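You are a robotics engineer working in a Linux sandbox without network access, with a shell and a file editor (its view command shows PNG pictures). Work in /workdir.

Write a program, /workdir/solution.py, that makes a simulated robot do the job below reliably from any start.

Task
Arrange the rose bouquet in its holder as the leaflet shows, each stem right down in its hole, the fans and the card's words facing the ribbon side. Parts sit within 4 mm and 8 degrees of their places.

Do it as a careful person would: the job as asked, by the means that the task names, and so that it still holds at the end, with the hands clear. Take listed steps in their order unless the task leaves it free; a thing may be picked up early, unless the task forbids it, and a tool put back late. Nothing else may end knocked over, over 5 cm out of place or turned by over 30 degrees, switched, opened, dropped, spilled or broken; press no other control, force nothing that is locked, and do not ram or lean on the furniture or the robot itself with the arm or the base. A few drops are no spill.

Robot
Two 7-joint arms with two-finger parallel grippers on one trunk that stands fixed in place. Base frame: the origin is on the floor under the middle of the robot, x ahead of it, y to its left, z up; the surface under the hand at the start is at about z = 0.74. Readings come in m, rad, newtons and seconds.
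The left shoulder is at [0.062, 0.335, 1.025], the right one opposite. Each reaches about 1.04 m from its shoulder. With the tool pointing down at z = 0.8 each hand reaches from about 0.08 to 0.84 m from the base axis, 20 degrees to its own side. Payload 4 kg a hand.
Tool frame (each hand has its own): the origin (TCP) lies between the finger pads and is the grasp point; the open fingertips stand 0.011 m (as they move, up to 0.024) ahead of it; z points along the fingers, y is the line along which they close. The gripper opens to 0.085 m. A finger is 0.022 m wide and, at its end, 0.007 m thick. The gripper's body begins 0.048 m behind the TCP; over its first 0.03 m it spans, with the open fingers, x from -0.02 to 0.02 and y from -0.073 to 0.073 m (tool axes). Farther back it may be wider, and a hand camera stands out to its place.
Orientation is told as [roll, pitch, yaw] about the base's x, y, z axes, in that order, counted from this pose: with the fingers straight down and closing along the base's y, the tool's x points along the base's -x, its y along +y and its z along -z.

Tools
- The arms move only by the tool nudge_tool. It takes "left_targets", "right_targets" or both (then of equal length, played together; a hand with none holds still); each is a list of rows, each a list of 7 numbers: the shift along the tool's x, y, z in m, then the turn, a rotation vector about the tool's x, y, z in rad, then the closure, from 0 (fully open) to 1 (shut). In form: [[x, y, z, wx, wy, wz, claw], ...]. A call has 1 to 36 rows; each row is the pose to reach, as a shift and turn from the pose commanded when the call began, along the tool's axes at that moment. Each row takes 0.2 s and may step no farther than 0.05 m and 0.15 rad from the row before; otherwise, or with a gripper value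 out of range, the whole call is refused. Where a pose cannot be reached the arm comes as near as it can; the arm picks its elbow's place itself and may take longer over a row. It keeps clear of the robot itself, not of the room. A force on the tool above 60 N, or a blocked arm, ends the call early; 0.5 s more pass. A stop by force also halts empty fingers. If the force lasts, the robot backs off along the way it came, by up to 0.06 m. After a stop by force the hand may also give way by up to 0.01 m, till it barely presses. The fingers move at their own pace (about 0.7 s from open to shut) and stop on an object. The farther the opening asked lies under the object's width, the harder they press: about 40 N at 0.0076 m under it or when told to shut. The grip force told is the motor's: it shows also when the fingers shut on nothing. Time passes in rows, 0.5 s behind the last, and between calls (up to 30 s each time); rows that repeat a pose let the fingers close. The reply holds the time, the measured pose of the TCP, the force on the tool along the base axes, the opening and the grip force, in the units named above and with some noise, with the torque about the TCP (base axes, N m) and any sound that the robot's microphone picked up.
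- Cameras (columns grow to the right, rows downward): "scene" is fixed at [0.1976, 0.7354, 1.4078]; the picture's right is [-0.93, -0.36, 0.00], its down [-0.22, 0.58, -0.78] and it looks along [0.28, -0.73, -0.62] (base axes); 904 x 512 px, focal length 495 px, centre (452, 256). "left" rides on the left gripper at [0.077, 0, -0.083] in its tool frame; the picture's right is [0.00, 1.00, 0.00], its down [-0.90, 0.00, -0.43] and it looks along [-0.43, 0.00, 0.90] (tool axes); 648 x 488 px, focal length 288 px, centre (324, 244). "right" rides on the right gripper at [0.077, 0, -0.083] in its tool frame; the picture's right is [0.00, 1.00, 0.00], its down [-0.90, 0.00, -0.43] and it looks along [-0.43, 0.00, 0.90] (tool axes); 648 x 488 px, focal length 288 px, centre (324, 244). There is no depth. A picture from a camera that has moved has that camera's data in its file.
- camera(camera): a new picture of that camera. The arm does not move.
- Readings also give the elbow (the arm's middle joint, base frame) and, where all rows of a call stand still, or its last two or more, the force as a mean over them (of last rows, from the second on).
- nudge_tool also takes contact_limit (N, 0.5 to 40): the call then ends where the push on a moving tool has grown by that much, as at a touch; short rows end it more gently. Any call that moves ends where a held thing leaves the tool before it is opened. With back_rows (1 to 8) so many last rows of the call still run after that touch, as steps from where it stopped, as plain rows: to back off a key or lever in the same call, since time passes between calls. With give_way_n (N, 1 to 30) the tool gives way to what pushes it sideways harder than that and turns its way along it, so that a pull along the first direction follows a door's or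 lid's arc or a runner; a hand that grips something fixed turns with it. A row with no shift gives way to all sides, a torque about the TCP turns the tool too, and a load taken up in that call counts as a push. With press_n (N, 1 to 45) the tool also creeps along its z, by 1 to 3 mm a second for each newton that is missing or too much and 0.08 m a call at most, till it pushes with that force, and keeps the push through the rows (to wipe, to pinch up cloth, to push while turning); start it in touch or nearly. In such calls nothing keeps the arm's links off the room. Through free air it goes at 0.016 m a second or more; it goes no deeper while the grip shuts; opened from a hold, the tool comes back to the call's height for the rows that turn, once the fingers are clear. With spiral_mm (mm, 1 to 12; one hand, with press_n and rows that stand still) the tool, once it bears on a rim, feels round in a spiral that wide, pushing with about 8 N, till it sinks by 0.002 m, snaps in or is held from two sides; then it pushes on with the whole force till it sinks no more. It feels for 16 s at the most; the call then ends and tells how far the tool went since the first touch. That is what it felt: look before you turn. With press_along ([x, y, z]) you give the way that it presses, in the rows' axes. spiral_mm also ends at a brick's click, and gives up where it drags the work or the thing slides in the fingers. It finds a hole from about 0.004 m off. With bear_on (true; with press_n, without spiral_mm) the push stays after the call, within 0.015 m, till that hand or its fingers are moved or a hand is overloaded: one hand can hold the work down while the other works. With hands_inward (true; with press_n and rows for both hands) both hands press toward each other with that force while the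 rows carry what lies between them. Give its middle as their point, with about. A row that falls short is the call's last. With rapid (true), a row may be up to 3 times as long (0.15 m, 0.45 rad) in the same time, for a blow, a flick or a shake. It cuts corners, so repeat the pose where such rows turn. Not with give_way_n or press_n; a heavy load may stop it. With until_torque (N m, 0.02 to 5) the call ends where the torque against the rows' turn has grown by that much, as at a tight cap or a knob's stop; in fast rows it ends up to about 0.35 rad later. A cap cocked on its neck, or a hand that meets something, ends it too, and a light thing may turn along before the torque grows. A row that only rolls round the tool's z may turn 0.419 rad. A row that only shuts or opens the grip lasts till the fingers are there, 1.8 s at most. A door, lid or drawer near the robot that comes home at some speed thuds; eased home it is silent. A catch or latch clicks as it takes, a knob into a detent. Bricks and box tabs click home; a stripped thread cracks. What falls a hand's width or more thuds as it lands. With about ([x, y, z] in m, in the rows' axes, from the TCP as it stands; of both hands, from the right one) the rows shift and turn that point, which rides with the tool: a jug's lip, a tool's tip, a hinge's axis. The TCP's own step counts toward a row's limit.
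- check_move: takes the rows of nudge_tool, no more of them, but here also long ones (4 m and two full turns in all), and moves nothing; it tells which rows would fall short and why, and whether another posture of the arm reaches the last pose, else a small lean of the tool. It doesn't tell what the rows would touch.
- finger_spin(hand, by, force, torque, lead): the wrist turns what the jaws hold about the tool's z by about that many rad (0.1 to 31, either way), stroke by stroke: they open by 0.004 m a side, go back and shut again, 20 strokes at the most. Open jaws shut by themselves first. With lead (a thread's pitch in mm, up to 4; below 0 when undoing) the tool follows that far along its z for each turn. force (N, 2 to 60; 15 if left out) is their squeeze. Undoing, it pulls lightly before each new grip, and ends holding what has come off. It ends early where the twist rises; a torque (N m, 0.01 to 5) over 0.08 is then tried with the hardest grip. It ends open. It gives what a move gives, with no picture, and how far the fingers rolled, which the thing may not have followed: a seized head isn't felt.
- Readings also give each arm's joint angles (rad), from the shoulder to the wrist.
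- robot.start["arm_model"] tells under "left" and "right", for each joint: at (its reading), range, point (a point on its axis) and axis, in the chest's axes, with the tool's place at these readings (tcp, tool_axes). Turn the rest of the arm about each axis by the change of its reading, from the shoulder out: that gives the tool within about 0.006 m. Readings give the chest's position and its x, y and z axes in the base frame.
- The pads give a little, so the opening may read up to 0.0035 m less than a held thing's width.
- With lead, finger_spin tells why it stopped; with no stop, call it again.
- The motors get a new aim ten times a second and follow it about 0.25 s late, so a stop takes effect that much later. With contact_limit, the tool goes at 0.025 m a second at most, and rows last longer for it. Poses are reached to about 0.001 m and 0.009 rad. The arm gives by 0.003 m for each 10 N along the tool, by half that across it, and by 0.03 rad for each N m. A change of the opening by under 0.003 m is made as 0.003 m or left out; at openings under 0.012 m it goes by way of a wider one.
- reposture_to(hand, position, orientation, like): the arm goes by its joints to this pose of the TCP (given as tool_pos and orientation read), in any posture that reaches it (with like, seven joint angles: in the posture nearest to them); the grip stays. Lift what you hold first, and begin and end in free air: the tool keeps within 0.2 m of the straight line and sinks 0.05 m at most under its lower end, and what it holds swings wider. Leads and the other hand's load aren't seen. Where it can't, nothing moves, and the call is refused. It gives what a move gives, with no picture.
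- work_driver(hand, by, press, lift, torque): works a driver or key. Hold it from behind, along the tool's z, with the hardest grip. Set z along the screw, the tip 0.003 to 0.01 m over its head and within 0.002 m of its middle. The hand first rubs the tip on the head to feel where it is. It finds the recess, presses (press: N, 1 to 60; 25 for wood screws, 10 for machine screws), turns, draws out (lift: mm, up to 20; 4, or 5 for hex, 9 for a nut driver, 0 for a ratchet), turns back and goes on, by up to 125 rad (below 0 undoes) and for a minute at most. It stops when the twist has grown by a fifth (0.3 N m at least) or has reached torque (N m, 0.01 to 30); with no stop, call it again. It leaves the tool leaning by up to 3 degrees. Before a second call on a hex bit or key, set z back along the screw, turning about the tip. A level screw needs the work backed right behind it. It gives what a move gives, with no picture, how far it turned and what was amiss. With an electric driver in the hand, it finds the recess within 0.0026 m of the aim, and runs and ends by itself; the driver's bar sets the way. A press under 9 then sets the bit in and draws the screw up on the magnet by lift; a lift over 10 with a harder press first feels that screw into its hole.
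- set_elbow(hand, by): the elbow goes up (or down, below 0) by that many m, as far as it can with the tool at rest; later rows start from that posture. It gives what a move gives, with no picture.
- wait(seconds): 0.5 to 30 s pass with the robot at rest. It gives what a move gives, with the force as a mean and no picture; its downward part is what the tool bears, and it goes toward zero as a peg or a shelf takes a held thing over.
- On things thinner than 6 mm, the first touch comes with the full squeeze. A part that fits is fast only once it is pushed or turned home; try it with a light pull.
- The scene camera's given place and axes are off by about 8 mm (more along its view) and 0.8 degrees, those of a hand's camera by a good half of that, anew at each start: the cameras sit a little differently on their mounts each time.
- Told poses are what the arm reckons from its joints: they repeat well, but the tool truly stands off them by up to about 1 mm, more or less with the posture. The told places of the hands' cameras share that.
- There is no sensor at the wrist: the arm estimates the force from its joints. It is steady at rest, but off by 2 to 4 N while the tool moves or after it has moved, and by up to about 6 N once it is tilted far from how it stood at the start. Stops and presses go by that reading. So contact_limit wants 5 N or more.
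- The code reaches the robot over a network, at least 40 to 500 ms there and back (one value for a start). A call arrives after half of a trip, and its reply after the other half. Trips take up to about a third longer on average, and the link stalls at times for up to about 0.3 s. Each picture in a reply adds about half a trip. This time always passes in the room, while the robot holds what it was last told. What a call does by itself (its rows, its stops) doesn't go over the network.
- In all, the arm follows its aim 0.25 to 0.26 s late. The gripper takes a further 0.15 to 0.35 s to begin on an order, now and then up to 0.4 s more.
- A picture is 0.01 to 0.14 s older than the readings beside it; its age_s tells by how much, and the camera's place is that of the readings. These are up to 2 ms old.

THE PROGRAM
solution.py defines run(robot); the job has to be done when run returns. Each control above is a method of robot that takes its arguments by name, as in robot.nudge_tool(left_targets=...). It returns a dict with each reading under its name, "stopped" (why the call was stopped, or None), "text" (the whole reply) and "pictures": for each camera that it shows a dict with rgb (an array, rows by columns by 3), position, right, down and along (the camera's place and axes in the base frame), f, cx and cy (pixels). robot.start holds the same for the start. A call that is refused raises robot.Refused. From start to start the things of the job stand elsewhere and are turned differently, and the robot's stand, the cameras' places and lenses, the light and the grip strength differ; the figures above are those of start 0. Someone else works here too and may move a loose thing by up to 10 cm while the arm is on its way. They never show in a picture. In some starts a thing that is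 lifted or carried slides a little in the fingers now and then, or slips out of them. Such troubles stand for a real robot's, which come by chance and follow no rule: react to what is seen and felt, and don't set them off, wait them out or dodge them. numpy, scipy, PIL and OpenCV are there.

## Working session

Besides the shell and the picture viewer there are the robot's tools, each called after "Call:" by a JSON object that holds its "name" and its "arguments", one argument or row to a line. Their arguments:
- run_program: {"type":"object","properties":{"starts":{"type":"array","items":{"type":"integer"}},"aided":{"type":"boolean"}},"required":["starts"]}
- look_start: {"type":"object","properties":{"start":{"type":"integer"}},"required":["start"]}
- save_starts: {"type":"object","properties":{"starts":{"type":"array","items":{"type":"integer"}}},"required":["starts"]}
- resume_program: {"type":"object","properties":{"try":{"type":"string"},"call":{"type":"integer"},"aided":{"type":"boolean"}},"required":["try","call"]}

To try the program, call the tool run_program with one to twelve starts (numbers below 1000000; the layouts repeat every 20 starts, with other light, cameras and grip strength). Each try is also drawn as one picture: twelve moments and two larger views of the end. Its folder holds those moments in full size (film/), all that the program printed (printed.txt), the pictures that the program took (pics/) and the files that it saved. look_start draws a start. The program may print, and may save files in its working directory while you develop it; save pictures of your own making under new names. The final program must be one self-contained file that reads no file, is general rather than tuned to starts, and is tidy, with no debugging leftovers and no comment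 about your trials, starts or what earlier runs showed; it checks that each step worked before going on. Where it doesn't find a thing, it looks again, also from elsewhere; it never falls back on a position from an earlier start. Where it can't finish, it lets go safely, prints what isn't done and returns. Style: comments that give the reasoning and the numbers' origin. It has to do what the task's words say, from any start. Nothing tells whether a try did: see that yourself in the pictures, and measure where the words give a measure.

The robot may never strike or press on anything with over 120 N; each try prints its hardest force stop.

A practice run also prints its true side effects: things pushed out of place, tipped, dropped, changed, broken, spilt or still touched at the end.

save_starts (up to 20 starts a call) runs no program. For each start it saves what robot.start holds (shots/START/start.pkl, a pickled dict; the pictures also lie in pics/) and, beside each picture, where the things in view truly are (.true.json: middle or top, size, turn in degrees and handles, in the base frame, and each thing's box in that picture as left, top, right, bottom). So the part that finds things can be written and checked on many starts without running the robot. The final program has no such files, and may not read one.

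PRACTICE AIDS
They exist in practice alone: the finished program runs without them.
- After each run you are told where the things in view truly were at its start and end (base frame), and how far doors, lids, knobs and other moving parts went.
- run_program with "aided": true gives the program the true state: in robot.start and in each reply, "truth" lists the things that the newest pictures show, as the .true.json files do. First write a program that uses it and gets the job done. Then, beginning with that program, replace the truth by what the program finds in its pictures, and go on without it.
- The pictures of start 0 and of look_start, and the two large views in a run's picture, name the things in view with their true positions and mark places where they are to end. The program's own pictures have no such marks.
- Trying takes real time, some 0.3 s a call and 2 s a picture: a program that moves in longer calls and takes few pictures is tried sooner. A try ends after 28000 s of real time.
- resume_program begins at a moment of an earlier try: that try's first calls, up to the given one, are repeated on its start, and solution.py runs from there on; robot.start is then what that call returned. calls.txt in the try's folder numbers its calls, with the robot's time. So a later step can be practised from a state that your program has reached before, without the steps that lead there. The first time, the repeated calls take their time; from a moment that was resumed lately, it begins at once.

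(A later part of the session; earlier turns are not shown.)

```bash
cd /workdir && wc -l src/*.py && cat src/a_base.py src/b_view.py src/c_arm.py
```

```text
   149 src/a_base.py
   107 src/b_view.py
   280 src/c_arm.py
   310 src/d_things.py
   449 src/e_survey.py
   214 src/f_scene.py
   106 src/g_cell.py
   257 src/h_plan.py
   137 src/i_hands.py
   152 src/j_job.py
  2161 total
"""Arranges the rose bouquet in its holder as the leaflet shows."""
import collections
import functools
import itertools
from dataclasses import dataclass, replace

import cv2
import numpy as np
from scipy import ndimage
from scipy.optimize import least_squares
from scipy.spatial.transform import Rotation


# ----------------------------------------------------------------------------------------------
# Geometry. Lengths are in m, angles in rad; a pose is a 4 x 4 matrix in the base frame.
# ----------------------------------------------------------------------------------------------

X, Y, Z = np.eye(3)
DEG = np.pi / 180


def length(v):
    return np.sqrt(np.einsum("...i,...i->...", v, v))


def unit(v):
    v = np.asarray(v, float)
    return v / np.maximum(length(v), 1e-12)[..., None]


def heading(azimuth, slope=0.0):
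    """The direction at this azimuth that rises by this slope."""
    return np.array([np.cos(azimuth) * np.cos(slope), np.sin(azimuth) * np.cos(slope), np.sin(slope)])


def turn(vectors):
    """Rotation matrices from rotation vectors."""
    vectors = np.asarray(vectors, float)
    return Rotation.from_rotvec(vectors.reshape(-1, 3)).as_matrix().reshape(vectors.shape + (3,))


def turn_vector(matrices):
    return Rotation.from_matrix(matrices).as_rotvec()


def frame(z, x=None):
    """Axes (as columns) with this z, and with x as near to the given one as can be."""
    z = unit(z)
    if x is None or length(np.cross(z, x)) < 1e-6:
        x = np.eye(3)[np.argmin(np.abs(z))]
    y = unit(np.cross(z, x))
    return np.stack([np.cross(y, z), y, z], 1)


def pose(position=(0, 0, 0), axes=np.eye(3)):
    position, axes = np.asarray(position, float), np.asarray(axes, float)
    matrix = np.zeros(np.broadcast_shapes(position.shape[:-1], axes.shape[:-2]) + (4, 4))
    matrix[..., :3, :3], matrix[..., :3, 3], matrix[..., 3, 3] = axes, position, 1
    return matrix


def spun(angle):
    """The pose that is turned by this angle about z."""
    return pose(axes=turn(np.multiply.outer(angle, Z)))


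def shifted(poses, shift):
    return pose(poses[..., :3, 3] + shift, poses[..., :3, :3])


def inverse(poses):
    return np.linalg.inv(poses)


def carry(poses, points):
    """Points given in the frame of each pose, seen from the base."""
    points = np.asarray(points, float)
    if points.ndim == 1:
        return poses[..., :3, :3] @ points + poses[..., :3, 3]
    return points @ np.swapaxes(poses[..., :3, :3], -1, -2) + poses[..., None, :3, 3]


def between(first, last, shares):
    """Poses on the straight way from one pose to another."""
    shares = np.asarray(shares, float)[:, None]
    twist = turn_vector(first[:3, :3].T @ last[:3, :3])
    return pose(first[:3, 3] + shares * (last[:3, 3] - first[:3, 3]), first[:3, :3] @ turn(shares * twist))


class Solid:
    """A box, or a cylinder about its z, that stands for a part of a thing or of the robot."""

    def __init__(self, place, half, is_round=False):
        self.place, self.half, self.is_round = place, np.asarray(half, float), is_round

    @staticmethod
    def box(x, y, z):
        low, high = np.sort(np.array([x, y, z], float), 1).T
        return Solid(pose((low + high) / 2), (high - low) / 2)

    @staticmethod
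    def rod(radius, start, end):
        start, end = (np.multiply(Z, p) if np.isscalar(p) else np.asarray(p, float) for p in (start, end))
        return Solid(pose((start + end) / 2, frame(end - start)), [radius, radius, length(end - start) / 2], True)

    def at(self, place):
        return Solid(place @ self.place, self.half, self.is_round)

    def grown(self, by):
        return Solid(self.place, np.maximum(self.half + by, 0.0005), self.is_round)

    def distance(self, points):
        """How far the points lie outside; below zero inside."""
        local = np.abs((points - self.place[:3, 3]) @ self.place[:3, :3])
        if self.is_round:
            out = np.stack([np.hypot(local[..., 0], local[..., 1]), local[..., 2]], -1) - self.half[1:]
        else:
            out = local - self.half
        return length(np.maximum(out, 0)) + np.minimum(out.max(-1), 0)

    def skin(self, spacing):
        """Points on the surface, about this far apart."""
        lines = [np.linspace(-1, 1, int(np.ceil(2 * h / spacing)) + 1) for h in self.half]
        grid = np.stack(np.meshgrid(*lines), -1).reshape(-1, 3)
        grid = grid[np.abs(grid).max(1) == 1]
        if self.is_round:
            grid[:, :2] = unit(grid[:, :2]) * np.abs(grid[:, :2]).max(1, keepdims=True)
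        return carry(self.place, grid * self.half)

    def hides(self, eye, points):
        """Whether the solid, taken as a box, lies on the sight line from the eye to each point."""
        axes = self.place[:3, :3]
        start, way = (eye - self.place[:3, 3]) @ axes, (points - eye) @ axes + 1e-12
        half = self.half * ([0.85, 0.85, 1] if self.is_round else 1)
        a, b = (-half - start) / way, (half - start) / way
        enter, leave = np.minimum(a, b).max(-1), np.maximum(a, b).min(-1)
        return (enter < leave) & (enter < 1) & (leave > 0)


def clearance(points, solids, enough=0.05):
    """The least distance from each set of points (last but one axis) to the solids, up to `enough`."""
    least = np.full(points.shape[:-2], float(enough))
    low, high = points.min(-2), points.max(-2)
    middle, radius = (low + high) / 2, length(high - low) / 2
    for solid in solids:
        near = solid.distance(middle) - radius < least
        if near.any():
            least[near] = np.minimum(least[near], solid.distance(points[near]).min(-1))
    return least


# ----------------------------------------------------------------------------------------------
# Pictures
# ----------------------------------------------------------------------------------------------

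class View:
    """A picture of a hand's camera, with the means to get from its pixels to the room and back."""

    def __init__(self, picture, arm, robot_parts):
        self.rgb, self.arm, self.robot_parts = picture["rgb"], arm, robot_parts
        self.told = pose(picture["position"], frame(picture["along"], picture["right"]))
        self.focal = float(picture["f"])
        self.middle = np.array([picture["cx"], picture["cy"]]) - 0.5    # pixel centres are whole numbers

    @property
    def place(self):
        return self.told @ self.arm.mount

    @property
    def eye(self):
        return self.place[:3, 3]

    def project(self, points):
        place, middle = self.place.astype(points.dtype), self.middle.astype(points.dtype)
        local = (points - place[:3, 3]) @ place[:3, :3]
        return local[..., :2] * (self.focal / np.maximum(local[..., 2:], 1e-3)) + middle

    def shows(self, points):
        return (np.abs(self.project(points) - self.middle) < self.middle).all(-1)

    def sees(self, point, solids):
        return self.shows(point) and not any(solid.hides(self.eye, point) for solid in self.robot_parts + solids)

    def rays(self, pixels):
        flat = (np.asarray(pixels, float) - self.middle) / self.focal
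        return unit(np.concatenate([flat, np.ones_like(flat[..., :1])], -1) @ self.place[:3, :3].T)

    def on_level(self, pixels, height):
        rays = self.rays(pixels)
        return self.eye + rays * (height - self.eye[2]) / np.minimum(rays[..., 2:], -1e-3)


# Where the hand can show in its own picture, at any opening (column, row).
OWN_HAND = np.array([[0, 350], [130, 330], [180, 283], [470, 283], [520, 330], [648, 350], [648, 488], [0, 488]])


def landmarks(view):
    """Marked points of a picture: their sight lines in the camera's frame, and their descriptions.

    They are sought in the picture as it would look from straight above, where level surfaces look
    the same in all views.
    """
    size, spacing = 640, 0.0011
    middle = view.on_level(view.middle - [0, 90], 0.76)
    corner = middle - np.array([1, 1, 0]) * size * spacing / 2
    grid = np.dstack([*np.meshgrid(np.arange(size), np.arange(size)), np.zeros((size, size))])
    pixels = view.project(corner + grid * spacing).astype(np.float32)
    free = cv2.fillPoly(np.full(view.rgb.shape[:2], 255, np.uint8), [OWN_HAND], 0)
    free = cv2.erode(cv2.remap(free, pixels, None, cv2.INTER_NEAREST), np.ones((11, 11)))
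    grey = cv2.remap(cv2.cvtColor(view.rgb, cv2.COLOR_RGB2GRAY), pixels, None, cv2.INTER_CUBIC)
    grey = (np.sqrt(grey / 255) * 255).astype(np.uint8)      # brings out what lies in the shade
    sift = cv2.SIFT_create(1500, contrastThreshold=0.012, enable_precise_upscale=True)
    spots = {spot.pt: cv2.KeyPoint(*spot.pt, spot.size, 0, 0, spot.octave) for spot in sift.detect(grey, free)}
    spots, descriptions = sift.compute(grey, list(spots.values()))
    if len(spots) < 3:
        return np.zeros((0, 3)), np.zeros((0, 128), np.float32)
    points = corner + np.array([(*spot.pt, 0) for spot in spots]) * spacing
    local = carry(inverse(view.place), points)
    return local / local[:, 2:], np.sqrt(descriptions / np.maximum(descriptions.sum(1, keepdims=True), 1))


def calibrate(arm, views):
    """Finds how the camera sits on the hand, which is told only to within some mm and half a degree.

    The mount is the one that makes the two sight lines meet for each point that shows in two
    pictures. The pictures must differ in roll and in tilt.
    """
    marks, told, focal = [landmarks(view) for view in views], np.array([view.told for view in views]), views[0].focal
    pairs = []
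    for i, k in itertools.combinations(range(len(views)), 2):
        if min(len(marks[i][0]), len(marks[k][0])) < 3:
            continue
        a, b = marks[i][0] @ told[i, :3, :3].T, marks[k][0] @ told[k, :3, :3].T
        miss = unit(np.cross(told[i, :3, 3] - told[k, :3, 3], a)) @ b.T
        gaps = np.sqrt(np.maximum(2 - 2 * marks[i][1] @ marks[k][1].T, 0))
< truncated lines 284-311 >
...OPENING = 0.0853
TOOL_AT_REST = np.diag([-1.0, 1.0, -1.0])          # the tool's axes at roll = pitch = yaw = 0
CAMERA_PLACE = np.array([0.077, 0.0, -0.083])      # in the tool frame, as the manual gives it
ROW_SHIFT, ROW_TURN, MOST_ROWS = 0.048, 0.145, 36  # just under what nudge_tool allows


class Setback(Exception):
    """A step did not work; the job looks again and has another go."""


def fingertip(opening):
    """How far the fingertips stand ahead of the TCP: they swing forward as they close."""
    return np.interp(opening, [0.017, 0.051, 0.068, FULL_OPENING], [0.0245, 0.021, 0.017, 0.011])


def finger_solids(opening):
    """Both fingers in the tool frame: a thin end, the thicker rest of the pad, and the knuckle."""
    tip, inner = fingertip(opening), opening / 2
    return [Solid.box((-wide, wide), (side * inner, side * (inner + thick)), (tip - back, tip - front))
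            for side in (-1, 1)
            for wide, thick, front, back in ((0.011, 0.007, 0, 0.007), (0.011, 0.013, 0.007, 0.039),
                                             (0.018, 0.034, 0.039, 0.065))]


# The rest of the hand in the tool frame, measured in pictures that the other hand took of it.
HAND_SOLIDS = [
    Solid.box((-0.020, 0.020), (-0.074, 0.074), (-0.085, -0.046)),    # palm and finger links
    Solid.rod(0.040, -0.15, -0.075),                                   # motor housing
    Solid.box((-0.057, -0.03), (-0.018, 0.018), (-0.120, -0.081)),    # connector
    Solid.box((0.03, 0.100), (-0.022, 0.022), (-0.118, -0.080)),      # camera on its bracket
    Solid.box((0.03, 0.082), (-0.046, 0.046), (-0.168, -0.138)),      # module on the wrist
    Solid.rod(0.048, -0.33, -0.15),                                    # wrist
]
HAND_SKINS = [solid.skin(0.02 if solid.half[2] > 0.05 else 0.013) for solid in HAND_SOLIDS]
LINK_RADIUS = 0.055
HIGH_POSTURE = [0.1, 0, 1.4, 0, 1.5]     # joints 2 to 6 with the hand drawn back, high over the table
JOINT_LEVERS = np.array([0.7, 0.7, 0.5, 0.6, 0.4, 0.4, 0.12])   # how far the hand moves per rad, at most


def finger_skins(opening):
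    return [solid.skin(0.005 if solid.half[0] < 0.015 else 0.01) for solid in finger_solids(opening)]


class Arm:
    """One arm. `readings` is shared by both arms and always holds the newest reply."""

    def __init__(self, robot, side, readings):
        self.robot, self.side, self.readings = robot, side, readings
        model = robot.start["arm_model"][side]
        chest = pose(robot.start["chest position"], np.transpose(robot.start["chest axes"]))
        self.model_angles = np.array(model["at"])
        self.lowest, self.highest = np.transpose(model["range"])
        self.joint_points = carry(chest, model["point"])
        self.joint_axes = unit(model["axis"] @ chest[:3, :3].T)
        self.model_tool = chest @ pose(model["tcp"], frame(model["tool_axes"][2], model["tool_axes"][0]))
        self.shoulder = self.joint_points[1]
        self.opening = self.width          # the opening that is asked of the fingers
        self.mount = np.eye(4)             # how the camera truly sits, against what is told
        self.cast = np.zeros(2, np.float32)   # and its colour cast
        self.load = None                   # the thing in the fingers
        self.grip = None                   # the way it was gripped
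        self.hold = None                   # and its pose in the tool frame

    # ---- readings

    def read(self, name):
        return np.array(self.readings[f"{self.side}_{name}"], float)

    @property
    def tool(self):
        axes = Rotation.from_euler("xyz", self.read("orientation")).as_matrix() @ TOOL_AT_REST
        return pose(self.read("tool_pos"), axes)

    @property
    def angles(self):
        return self.read("joint angles")

    @property
    def width(self):
        return float(self.read("gripper_width"))

    # ---- kinematics

    def forward(self, angles):
        """Tool poses, joint points and joint axes for rows of joint angles."""
        angles = np.atleast_2d(angles)
        turns = turn((angles - self.model_angles)[..., None] * self.joint_axes)
        axes, shift = np.tile(np.eye(3), (len(angles), 1, 1)), np.zeros((len(angles), 3))
        points, directions = np.empty((2, len(angles), 7, 3))
        for i in range(7):
            points[:, i], directions[:, i] = axes @ self.joint_points[i] + shift, axes @ self.joint_axes[i]
            axes = axes @ turns[:, i]
            shift = points[:, i] - axes @ self.joint_points[i]
        return pose(shift, axes) @ self.model_tool, points, directions

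    def converge(self, goals, seeds, steps=24):
        """Joint angles near the seeds that reach the goals, and whether they do.

        The spare joint keeps the elbow up and the joints off their stops. The last joint is left
        free and wrapped afterwards, since it can be wound either way round.
        """
        angles = np.array(np.broadcast_to(seeds, (len(goals), 7)))
        low, high = self.lowest + 0.1, self.highest - 0.1
        for step in range(steps + 1):
            tools, points, directions = self.forward(angles)
            twist = turn_vector(goals[:, :3, :3] @ tools[:, :3, :3].transpose(0, 2, 1))
            error = np.hstack([goals[:, :3, 3] - tools[:, :3, 3], 0.3 * twist])
            if step == steps:
                break
            swing = np.cross(directions, tools[:, None, :3, 3] - points)
            rates = np.concatenate([swing, 0.3 * directions], 2)
            ease = 0.5 * (np.maximum(low + 0.3 - angles, 0) - np.maximum(angles - high + 0.3, 0))
            ease[:, 2], ease[:, 6] = -0.3 * angles[:, 2], 0
            ease *= step < steps - 6
            rest = error - np.einsum("nji,nj->ni", rates, ease)
            normal = rates.transpose(0, 2, 1) @ rates + 1e-4 * np.eye(6)
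            change = (rates @ np.linalg.solve(normal, rest[..., None]))[..., 0] + ease
            angles += change * np.minimum(1, 0.5 / (np.abs(change).max(1, keepdims=True) + 1e-9))
            angles[:, :6] = np.clip(angles[:, :6], low[:6], high[:6])
        angles[:, 6] = (angles[:, 6] + np.pi) % (2 * np.pi) - np.pi
        # An elbow that is all but straight leaves no reach in hand for corrections.
        sound = (np.abs(angles[:, [2, 4, 6]]) < [0.8, 2.1, 2.8]).all(1) & (angles[:, 3] > 0.4)
        return angles, sound & (length(error) < 0.001)

    def solve(self, goals):
        """The handiest elbow-up posture for each tool pose, and whether there is one."""
        wrists = np.array([[0, 1.3], [1.3, 1.3], [-1.3, 1.3], [0, -0.8]])
        seeds = np.tile([0, 0.6, 0, 1.4, 0, 0, 0], (len(goals), len(wrists), 1))
        seeds[..., 4:6] = wrists
        way = carry(goals, -0.31 * Z) - self.shoulder
        seeds[..., 0] = np.sign(self.joint_axes[0, 2]) * np.arctan2(way[:, 1], way[:, 0])[:, None]
        angles, reached = self.converge(np.repeat(goals, len(wrists), 0), seeds.reshape(-1, 7))
        angles, reached = angles.reshape(seeds.shape), reached.reshape(seeds.shape[:2])
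        best = np.argmin(np.abs(angles[..., 4]) + 1.5 * (angles[..., 5] < 0) + 100 * ~reached, 1)
        rows = np.arange(len(goals))
        return angles[rows, best], reached[rows, best]

    def link_points(self, angles):
        """Points along the middle of the upper arm's outer half and of the forearm."""
        points = self.forward(angles)[1]
        shares = np.linspace(0, 1, 7)[:, None]
        return np.concatenate([points[:, i, None] + shares * (points[:, k, None] - points[:, i, None])
                               for i, k in ((2, 3), (3, 5))], 1)

    def skin(self):
        """Points on the hand and on what it holds, in the tool frame."""
        load = [solid.skin(0.01) for solid in self.load.solids(self.hold)] if self.load else []
        return np.vstack(HAND_SKINS + finger_skins(self.width) + load)

    def room(self, angles, solids):
        """The clearance between the solids and the arm with its load, for rows of joint angles."""
        hand = clearance(carry(self.forward(angles)[0], self.skin()), solids)
        return np.minimum(hand, clearance(self.link_points(angles), solids, 0.05 + LINK_RADIUS) - LINK_RADIUS)

    def raised(self, angles):
        """This posture and some above it: with the tool lifted straight, or with the arm leaned back."""
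        tool = self.forward(angles)[0][0]
        ways = unit([Z, Z - tool[:3, 2], Z + 0.7 * unit(self.shoulder + 0.42 * X - tool[:3, 3])])
        lifted, reached = self.converge(shifted(tool, np.vstack([size * ways for size in (0.06, 0.13, 0.22)])), angles, 12)
        leaned = [angles + size * np.array([0, -1, 0, share, 0, 1 - share, 0]) for size, share in ((0.25, 0), (0.5, 0.5), (0.8, 0.6))]
        return np.vstack([angles, lifted[reached], np.clip(leaned, self.lowest + 0.1, self.highest - 0.1)])

    def route(self, goal, solids):
        """Postures that lead to the goal clear of the solids, or None.

        The way may go by a raised posture at either end and by a high one half way. It keeps 25 mm
        of room where it can, and less toward an end that has less.
        """
        ends = np.array([self.angles, goal])
        end_points, end_rooms = self.forward(ends)[0][:, :3, 3], self.room(ends, solids) - 0.003
        high = np.r_[ends[:, 0].mean(), HIGH_POSTURE, ends[:, 6].mean()]

        @functools.cache
        def leg(first, last):
            way = np.linspace(first, last, int(np.abs(np.subtract(last, first) * JOINT_LEVERS).max() / 0.02) + 2)[1:]
            needs = (end_rooms + 0.2 * length(self.forward(way)[0][:, None, :3, 3] - end_points)).min(1)
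            margin = 0.025
            for k in range(min(4, len(way))):
                if margin > 0.006:
                    rooms = self.room(way[k::4], solids)
                    margin = rooms[rooms < needs[k::4]].min(initial=margin)
            return way, margin

        options = [np.array([ends[0], first, *middle, last, goal])
                   for first, middle, last in itertools.product(self.raised(ends[0]), ([], [high]), self.raised(goal))]
        best, best_margin = None, 0.006
        for corners in sorted(options, key=lambda corners: length(np.diff(corners, axis=0) * JOINT_LEVERS).sum()):
            legs = list(itertools.pairwise(map(tuple, corners)))
            if all(leg(*pair)[1] > best_margin + 0.002 for pair in [legs[0], legs[-1]] + legs[1:-1]):
                best = np.vstack([ends[0]] + [leg(*pair)[0] for pair in legs])
                best_margin = min(leg(*pair)[1] for pair in legs)
                if best_margin > 0.02:
                    break
        return best

    def solids(self):
        """The arm as it stands, for the other arm to keep clear of."""
        tool, points = self.tool, self.forward(self.angles)[1][0]
        parts = [solid.at(tool) for solid in HAND_SOLIDS + finger_solids(self.width)]
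        parts += [Solid.rod(LINK_RADIUS, points[i], points[k]) for i, k in ((1, 3), (3, 5))]
        parts += [Solid(pose(points[i]), [LINK_RADIUS] * 3, True) for i in (3, 5)]
        return parts + (self.load.solids(tool @ self.hold) if self.load else [])

    # ---- moves

    def call(self, name, **arguments):
        """Makes a call, keeps its readings and returns why it was stopped, if it was."""
        try:
            self.readings.update(getattr(self.robot, name)(**arguments))
        except self.robot.Refused as refusal:
            raise Setback(f"the {self.side} arm refused a move: {refusal}") from refusal
        return self.readings["stopped"]

    def rows(self, tools):
        steps = inverse(self.tool) @ tools
        claw = np.full(len(steps), np.clip(1 - self.opening / FULL_OPENING, 0, 1))
        return np.column_stack([steps[:, :3, 3], turn_vector(steps[:, :3, :3]), claw]).tolist()

    def nudge(self, tools, **options):
        return self.call("nudge_tool", **{f"{self.side}_targets": self.rows(tools)}, **options)

    def glide(self, goal, stride=ROW_SHIFT, **options):
        """Moves the tool straight to a pose near by. Returns why it was stopped, if it was."""
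        step = inverse(self.tool) @ goal
        count = max(length(step[:3, 3]) / stride, length(turn_vector(step[:3, :3])) / ROW_TURN)
        count = int(min(count + 1, MOST_ROWS - 1))
        return self.nudge(between(self.tool, goal, np.minimum(np.arange(1, count + 2) / count, 1)), **options)

    def set_opening(self, opening):
        """Foam that gives under the fingers may end the call early, as if it had left them."""
        self.opening = opening
        if self.nudge(np.array([self.tool] * 3)):
            self.nudge(np.array([self.tool] * 3))

    def holds_something(self):
        """Empty fingers shut to nothing. The reading is noisy by 0.5 mm, and the card only 2 mm thick."""
        for _ in range(3):
            if self.width > 0.0012:
                return True
            self.call("wait", seconds=0.5)
        return False

    def follow(self, postures):
        """Takes the tool along the way that the joints would take it through these postures."""
        tools = self.forward(postures)[0]
        steps = inverse(tools[:-1]) @ tools[1:]
        turns = length(turn_vector(steps[:, :3, :3]))
        effort = np.cumsum(np.r_[0, np.maximum(length(steps[:, :3, 3]) / ROW_SHIFT, turns / ROW_TURN) + 1e-9])
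        marks = np.linspace(0, effort[-1], int(effort[-1] * 1.1) + 2)[1:]
        way = np.column_stack([np.interp(marks, effort, column) for column in postures.T])
        while len(way):
            tools = self.forward(way[:MOST_ROWS - 1])[0]
            # Rows are rotation vectors from the call's first pose. Far from it they step wider
            # than the tool turns, and a new call has to begin.
            rows = np.vstack([np.zeros(7), self.rows(tools)])
            fits = (length(np.diff(rows[:, 3:6], axis=0)) < 0.149) & (length(rows[1:, 3:6]) < 2.6)
            count = max(1, int(np.argmin(np.r_[fits, False])))
            check = self.robot.check_move(**{f"{self.side}_targets": self.rows(tools[:count])})
            if check.get(f"{self.side} hand would fall short"):
                stopped = self.reposture(way[count - 1])
            else:
                stopped = self.nudge(tools[list(range(count)) + [count - 1] * (count == len(way))])
                # In rows the arm picks its own elbow; plans hold only for the posture they chose.
                if not stopped and np.abs(self.angles - way[count - 1]).max() > 0.6:
                    stopped = self.reposture(way[count - 1])
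            if stopped:
                raise Setback(f"the {self.side} arm was stopped on its way: {stopped}")
            way = way[count:]

    def reposture(self, angles):
        goal = self.forward(angles)[0][0]
        orientation = Rotation.from_matrix(goal[:3, :3] @ TOOL_AT_REST).as_euler("xyz")
        return self.call("reposture_to", hand=self.side, position=goal[:3, 3].tolist(),
                         orientation=orientation.tolist(), like=np.asarray(angles).tolist())
```

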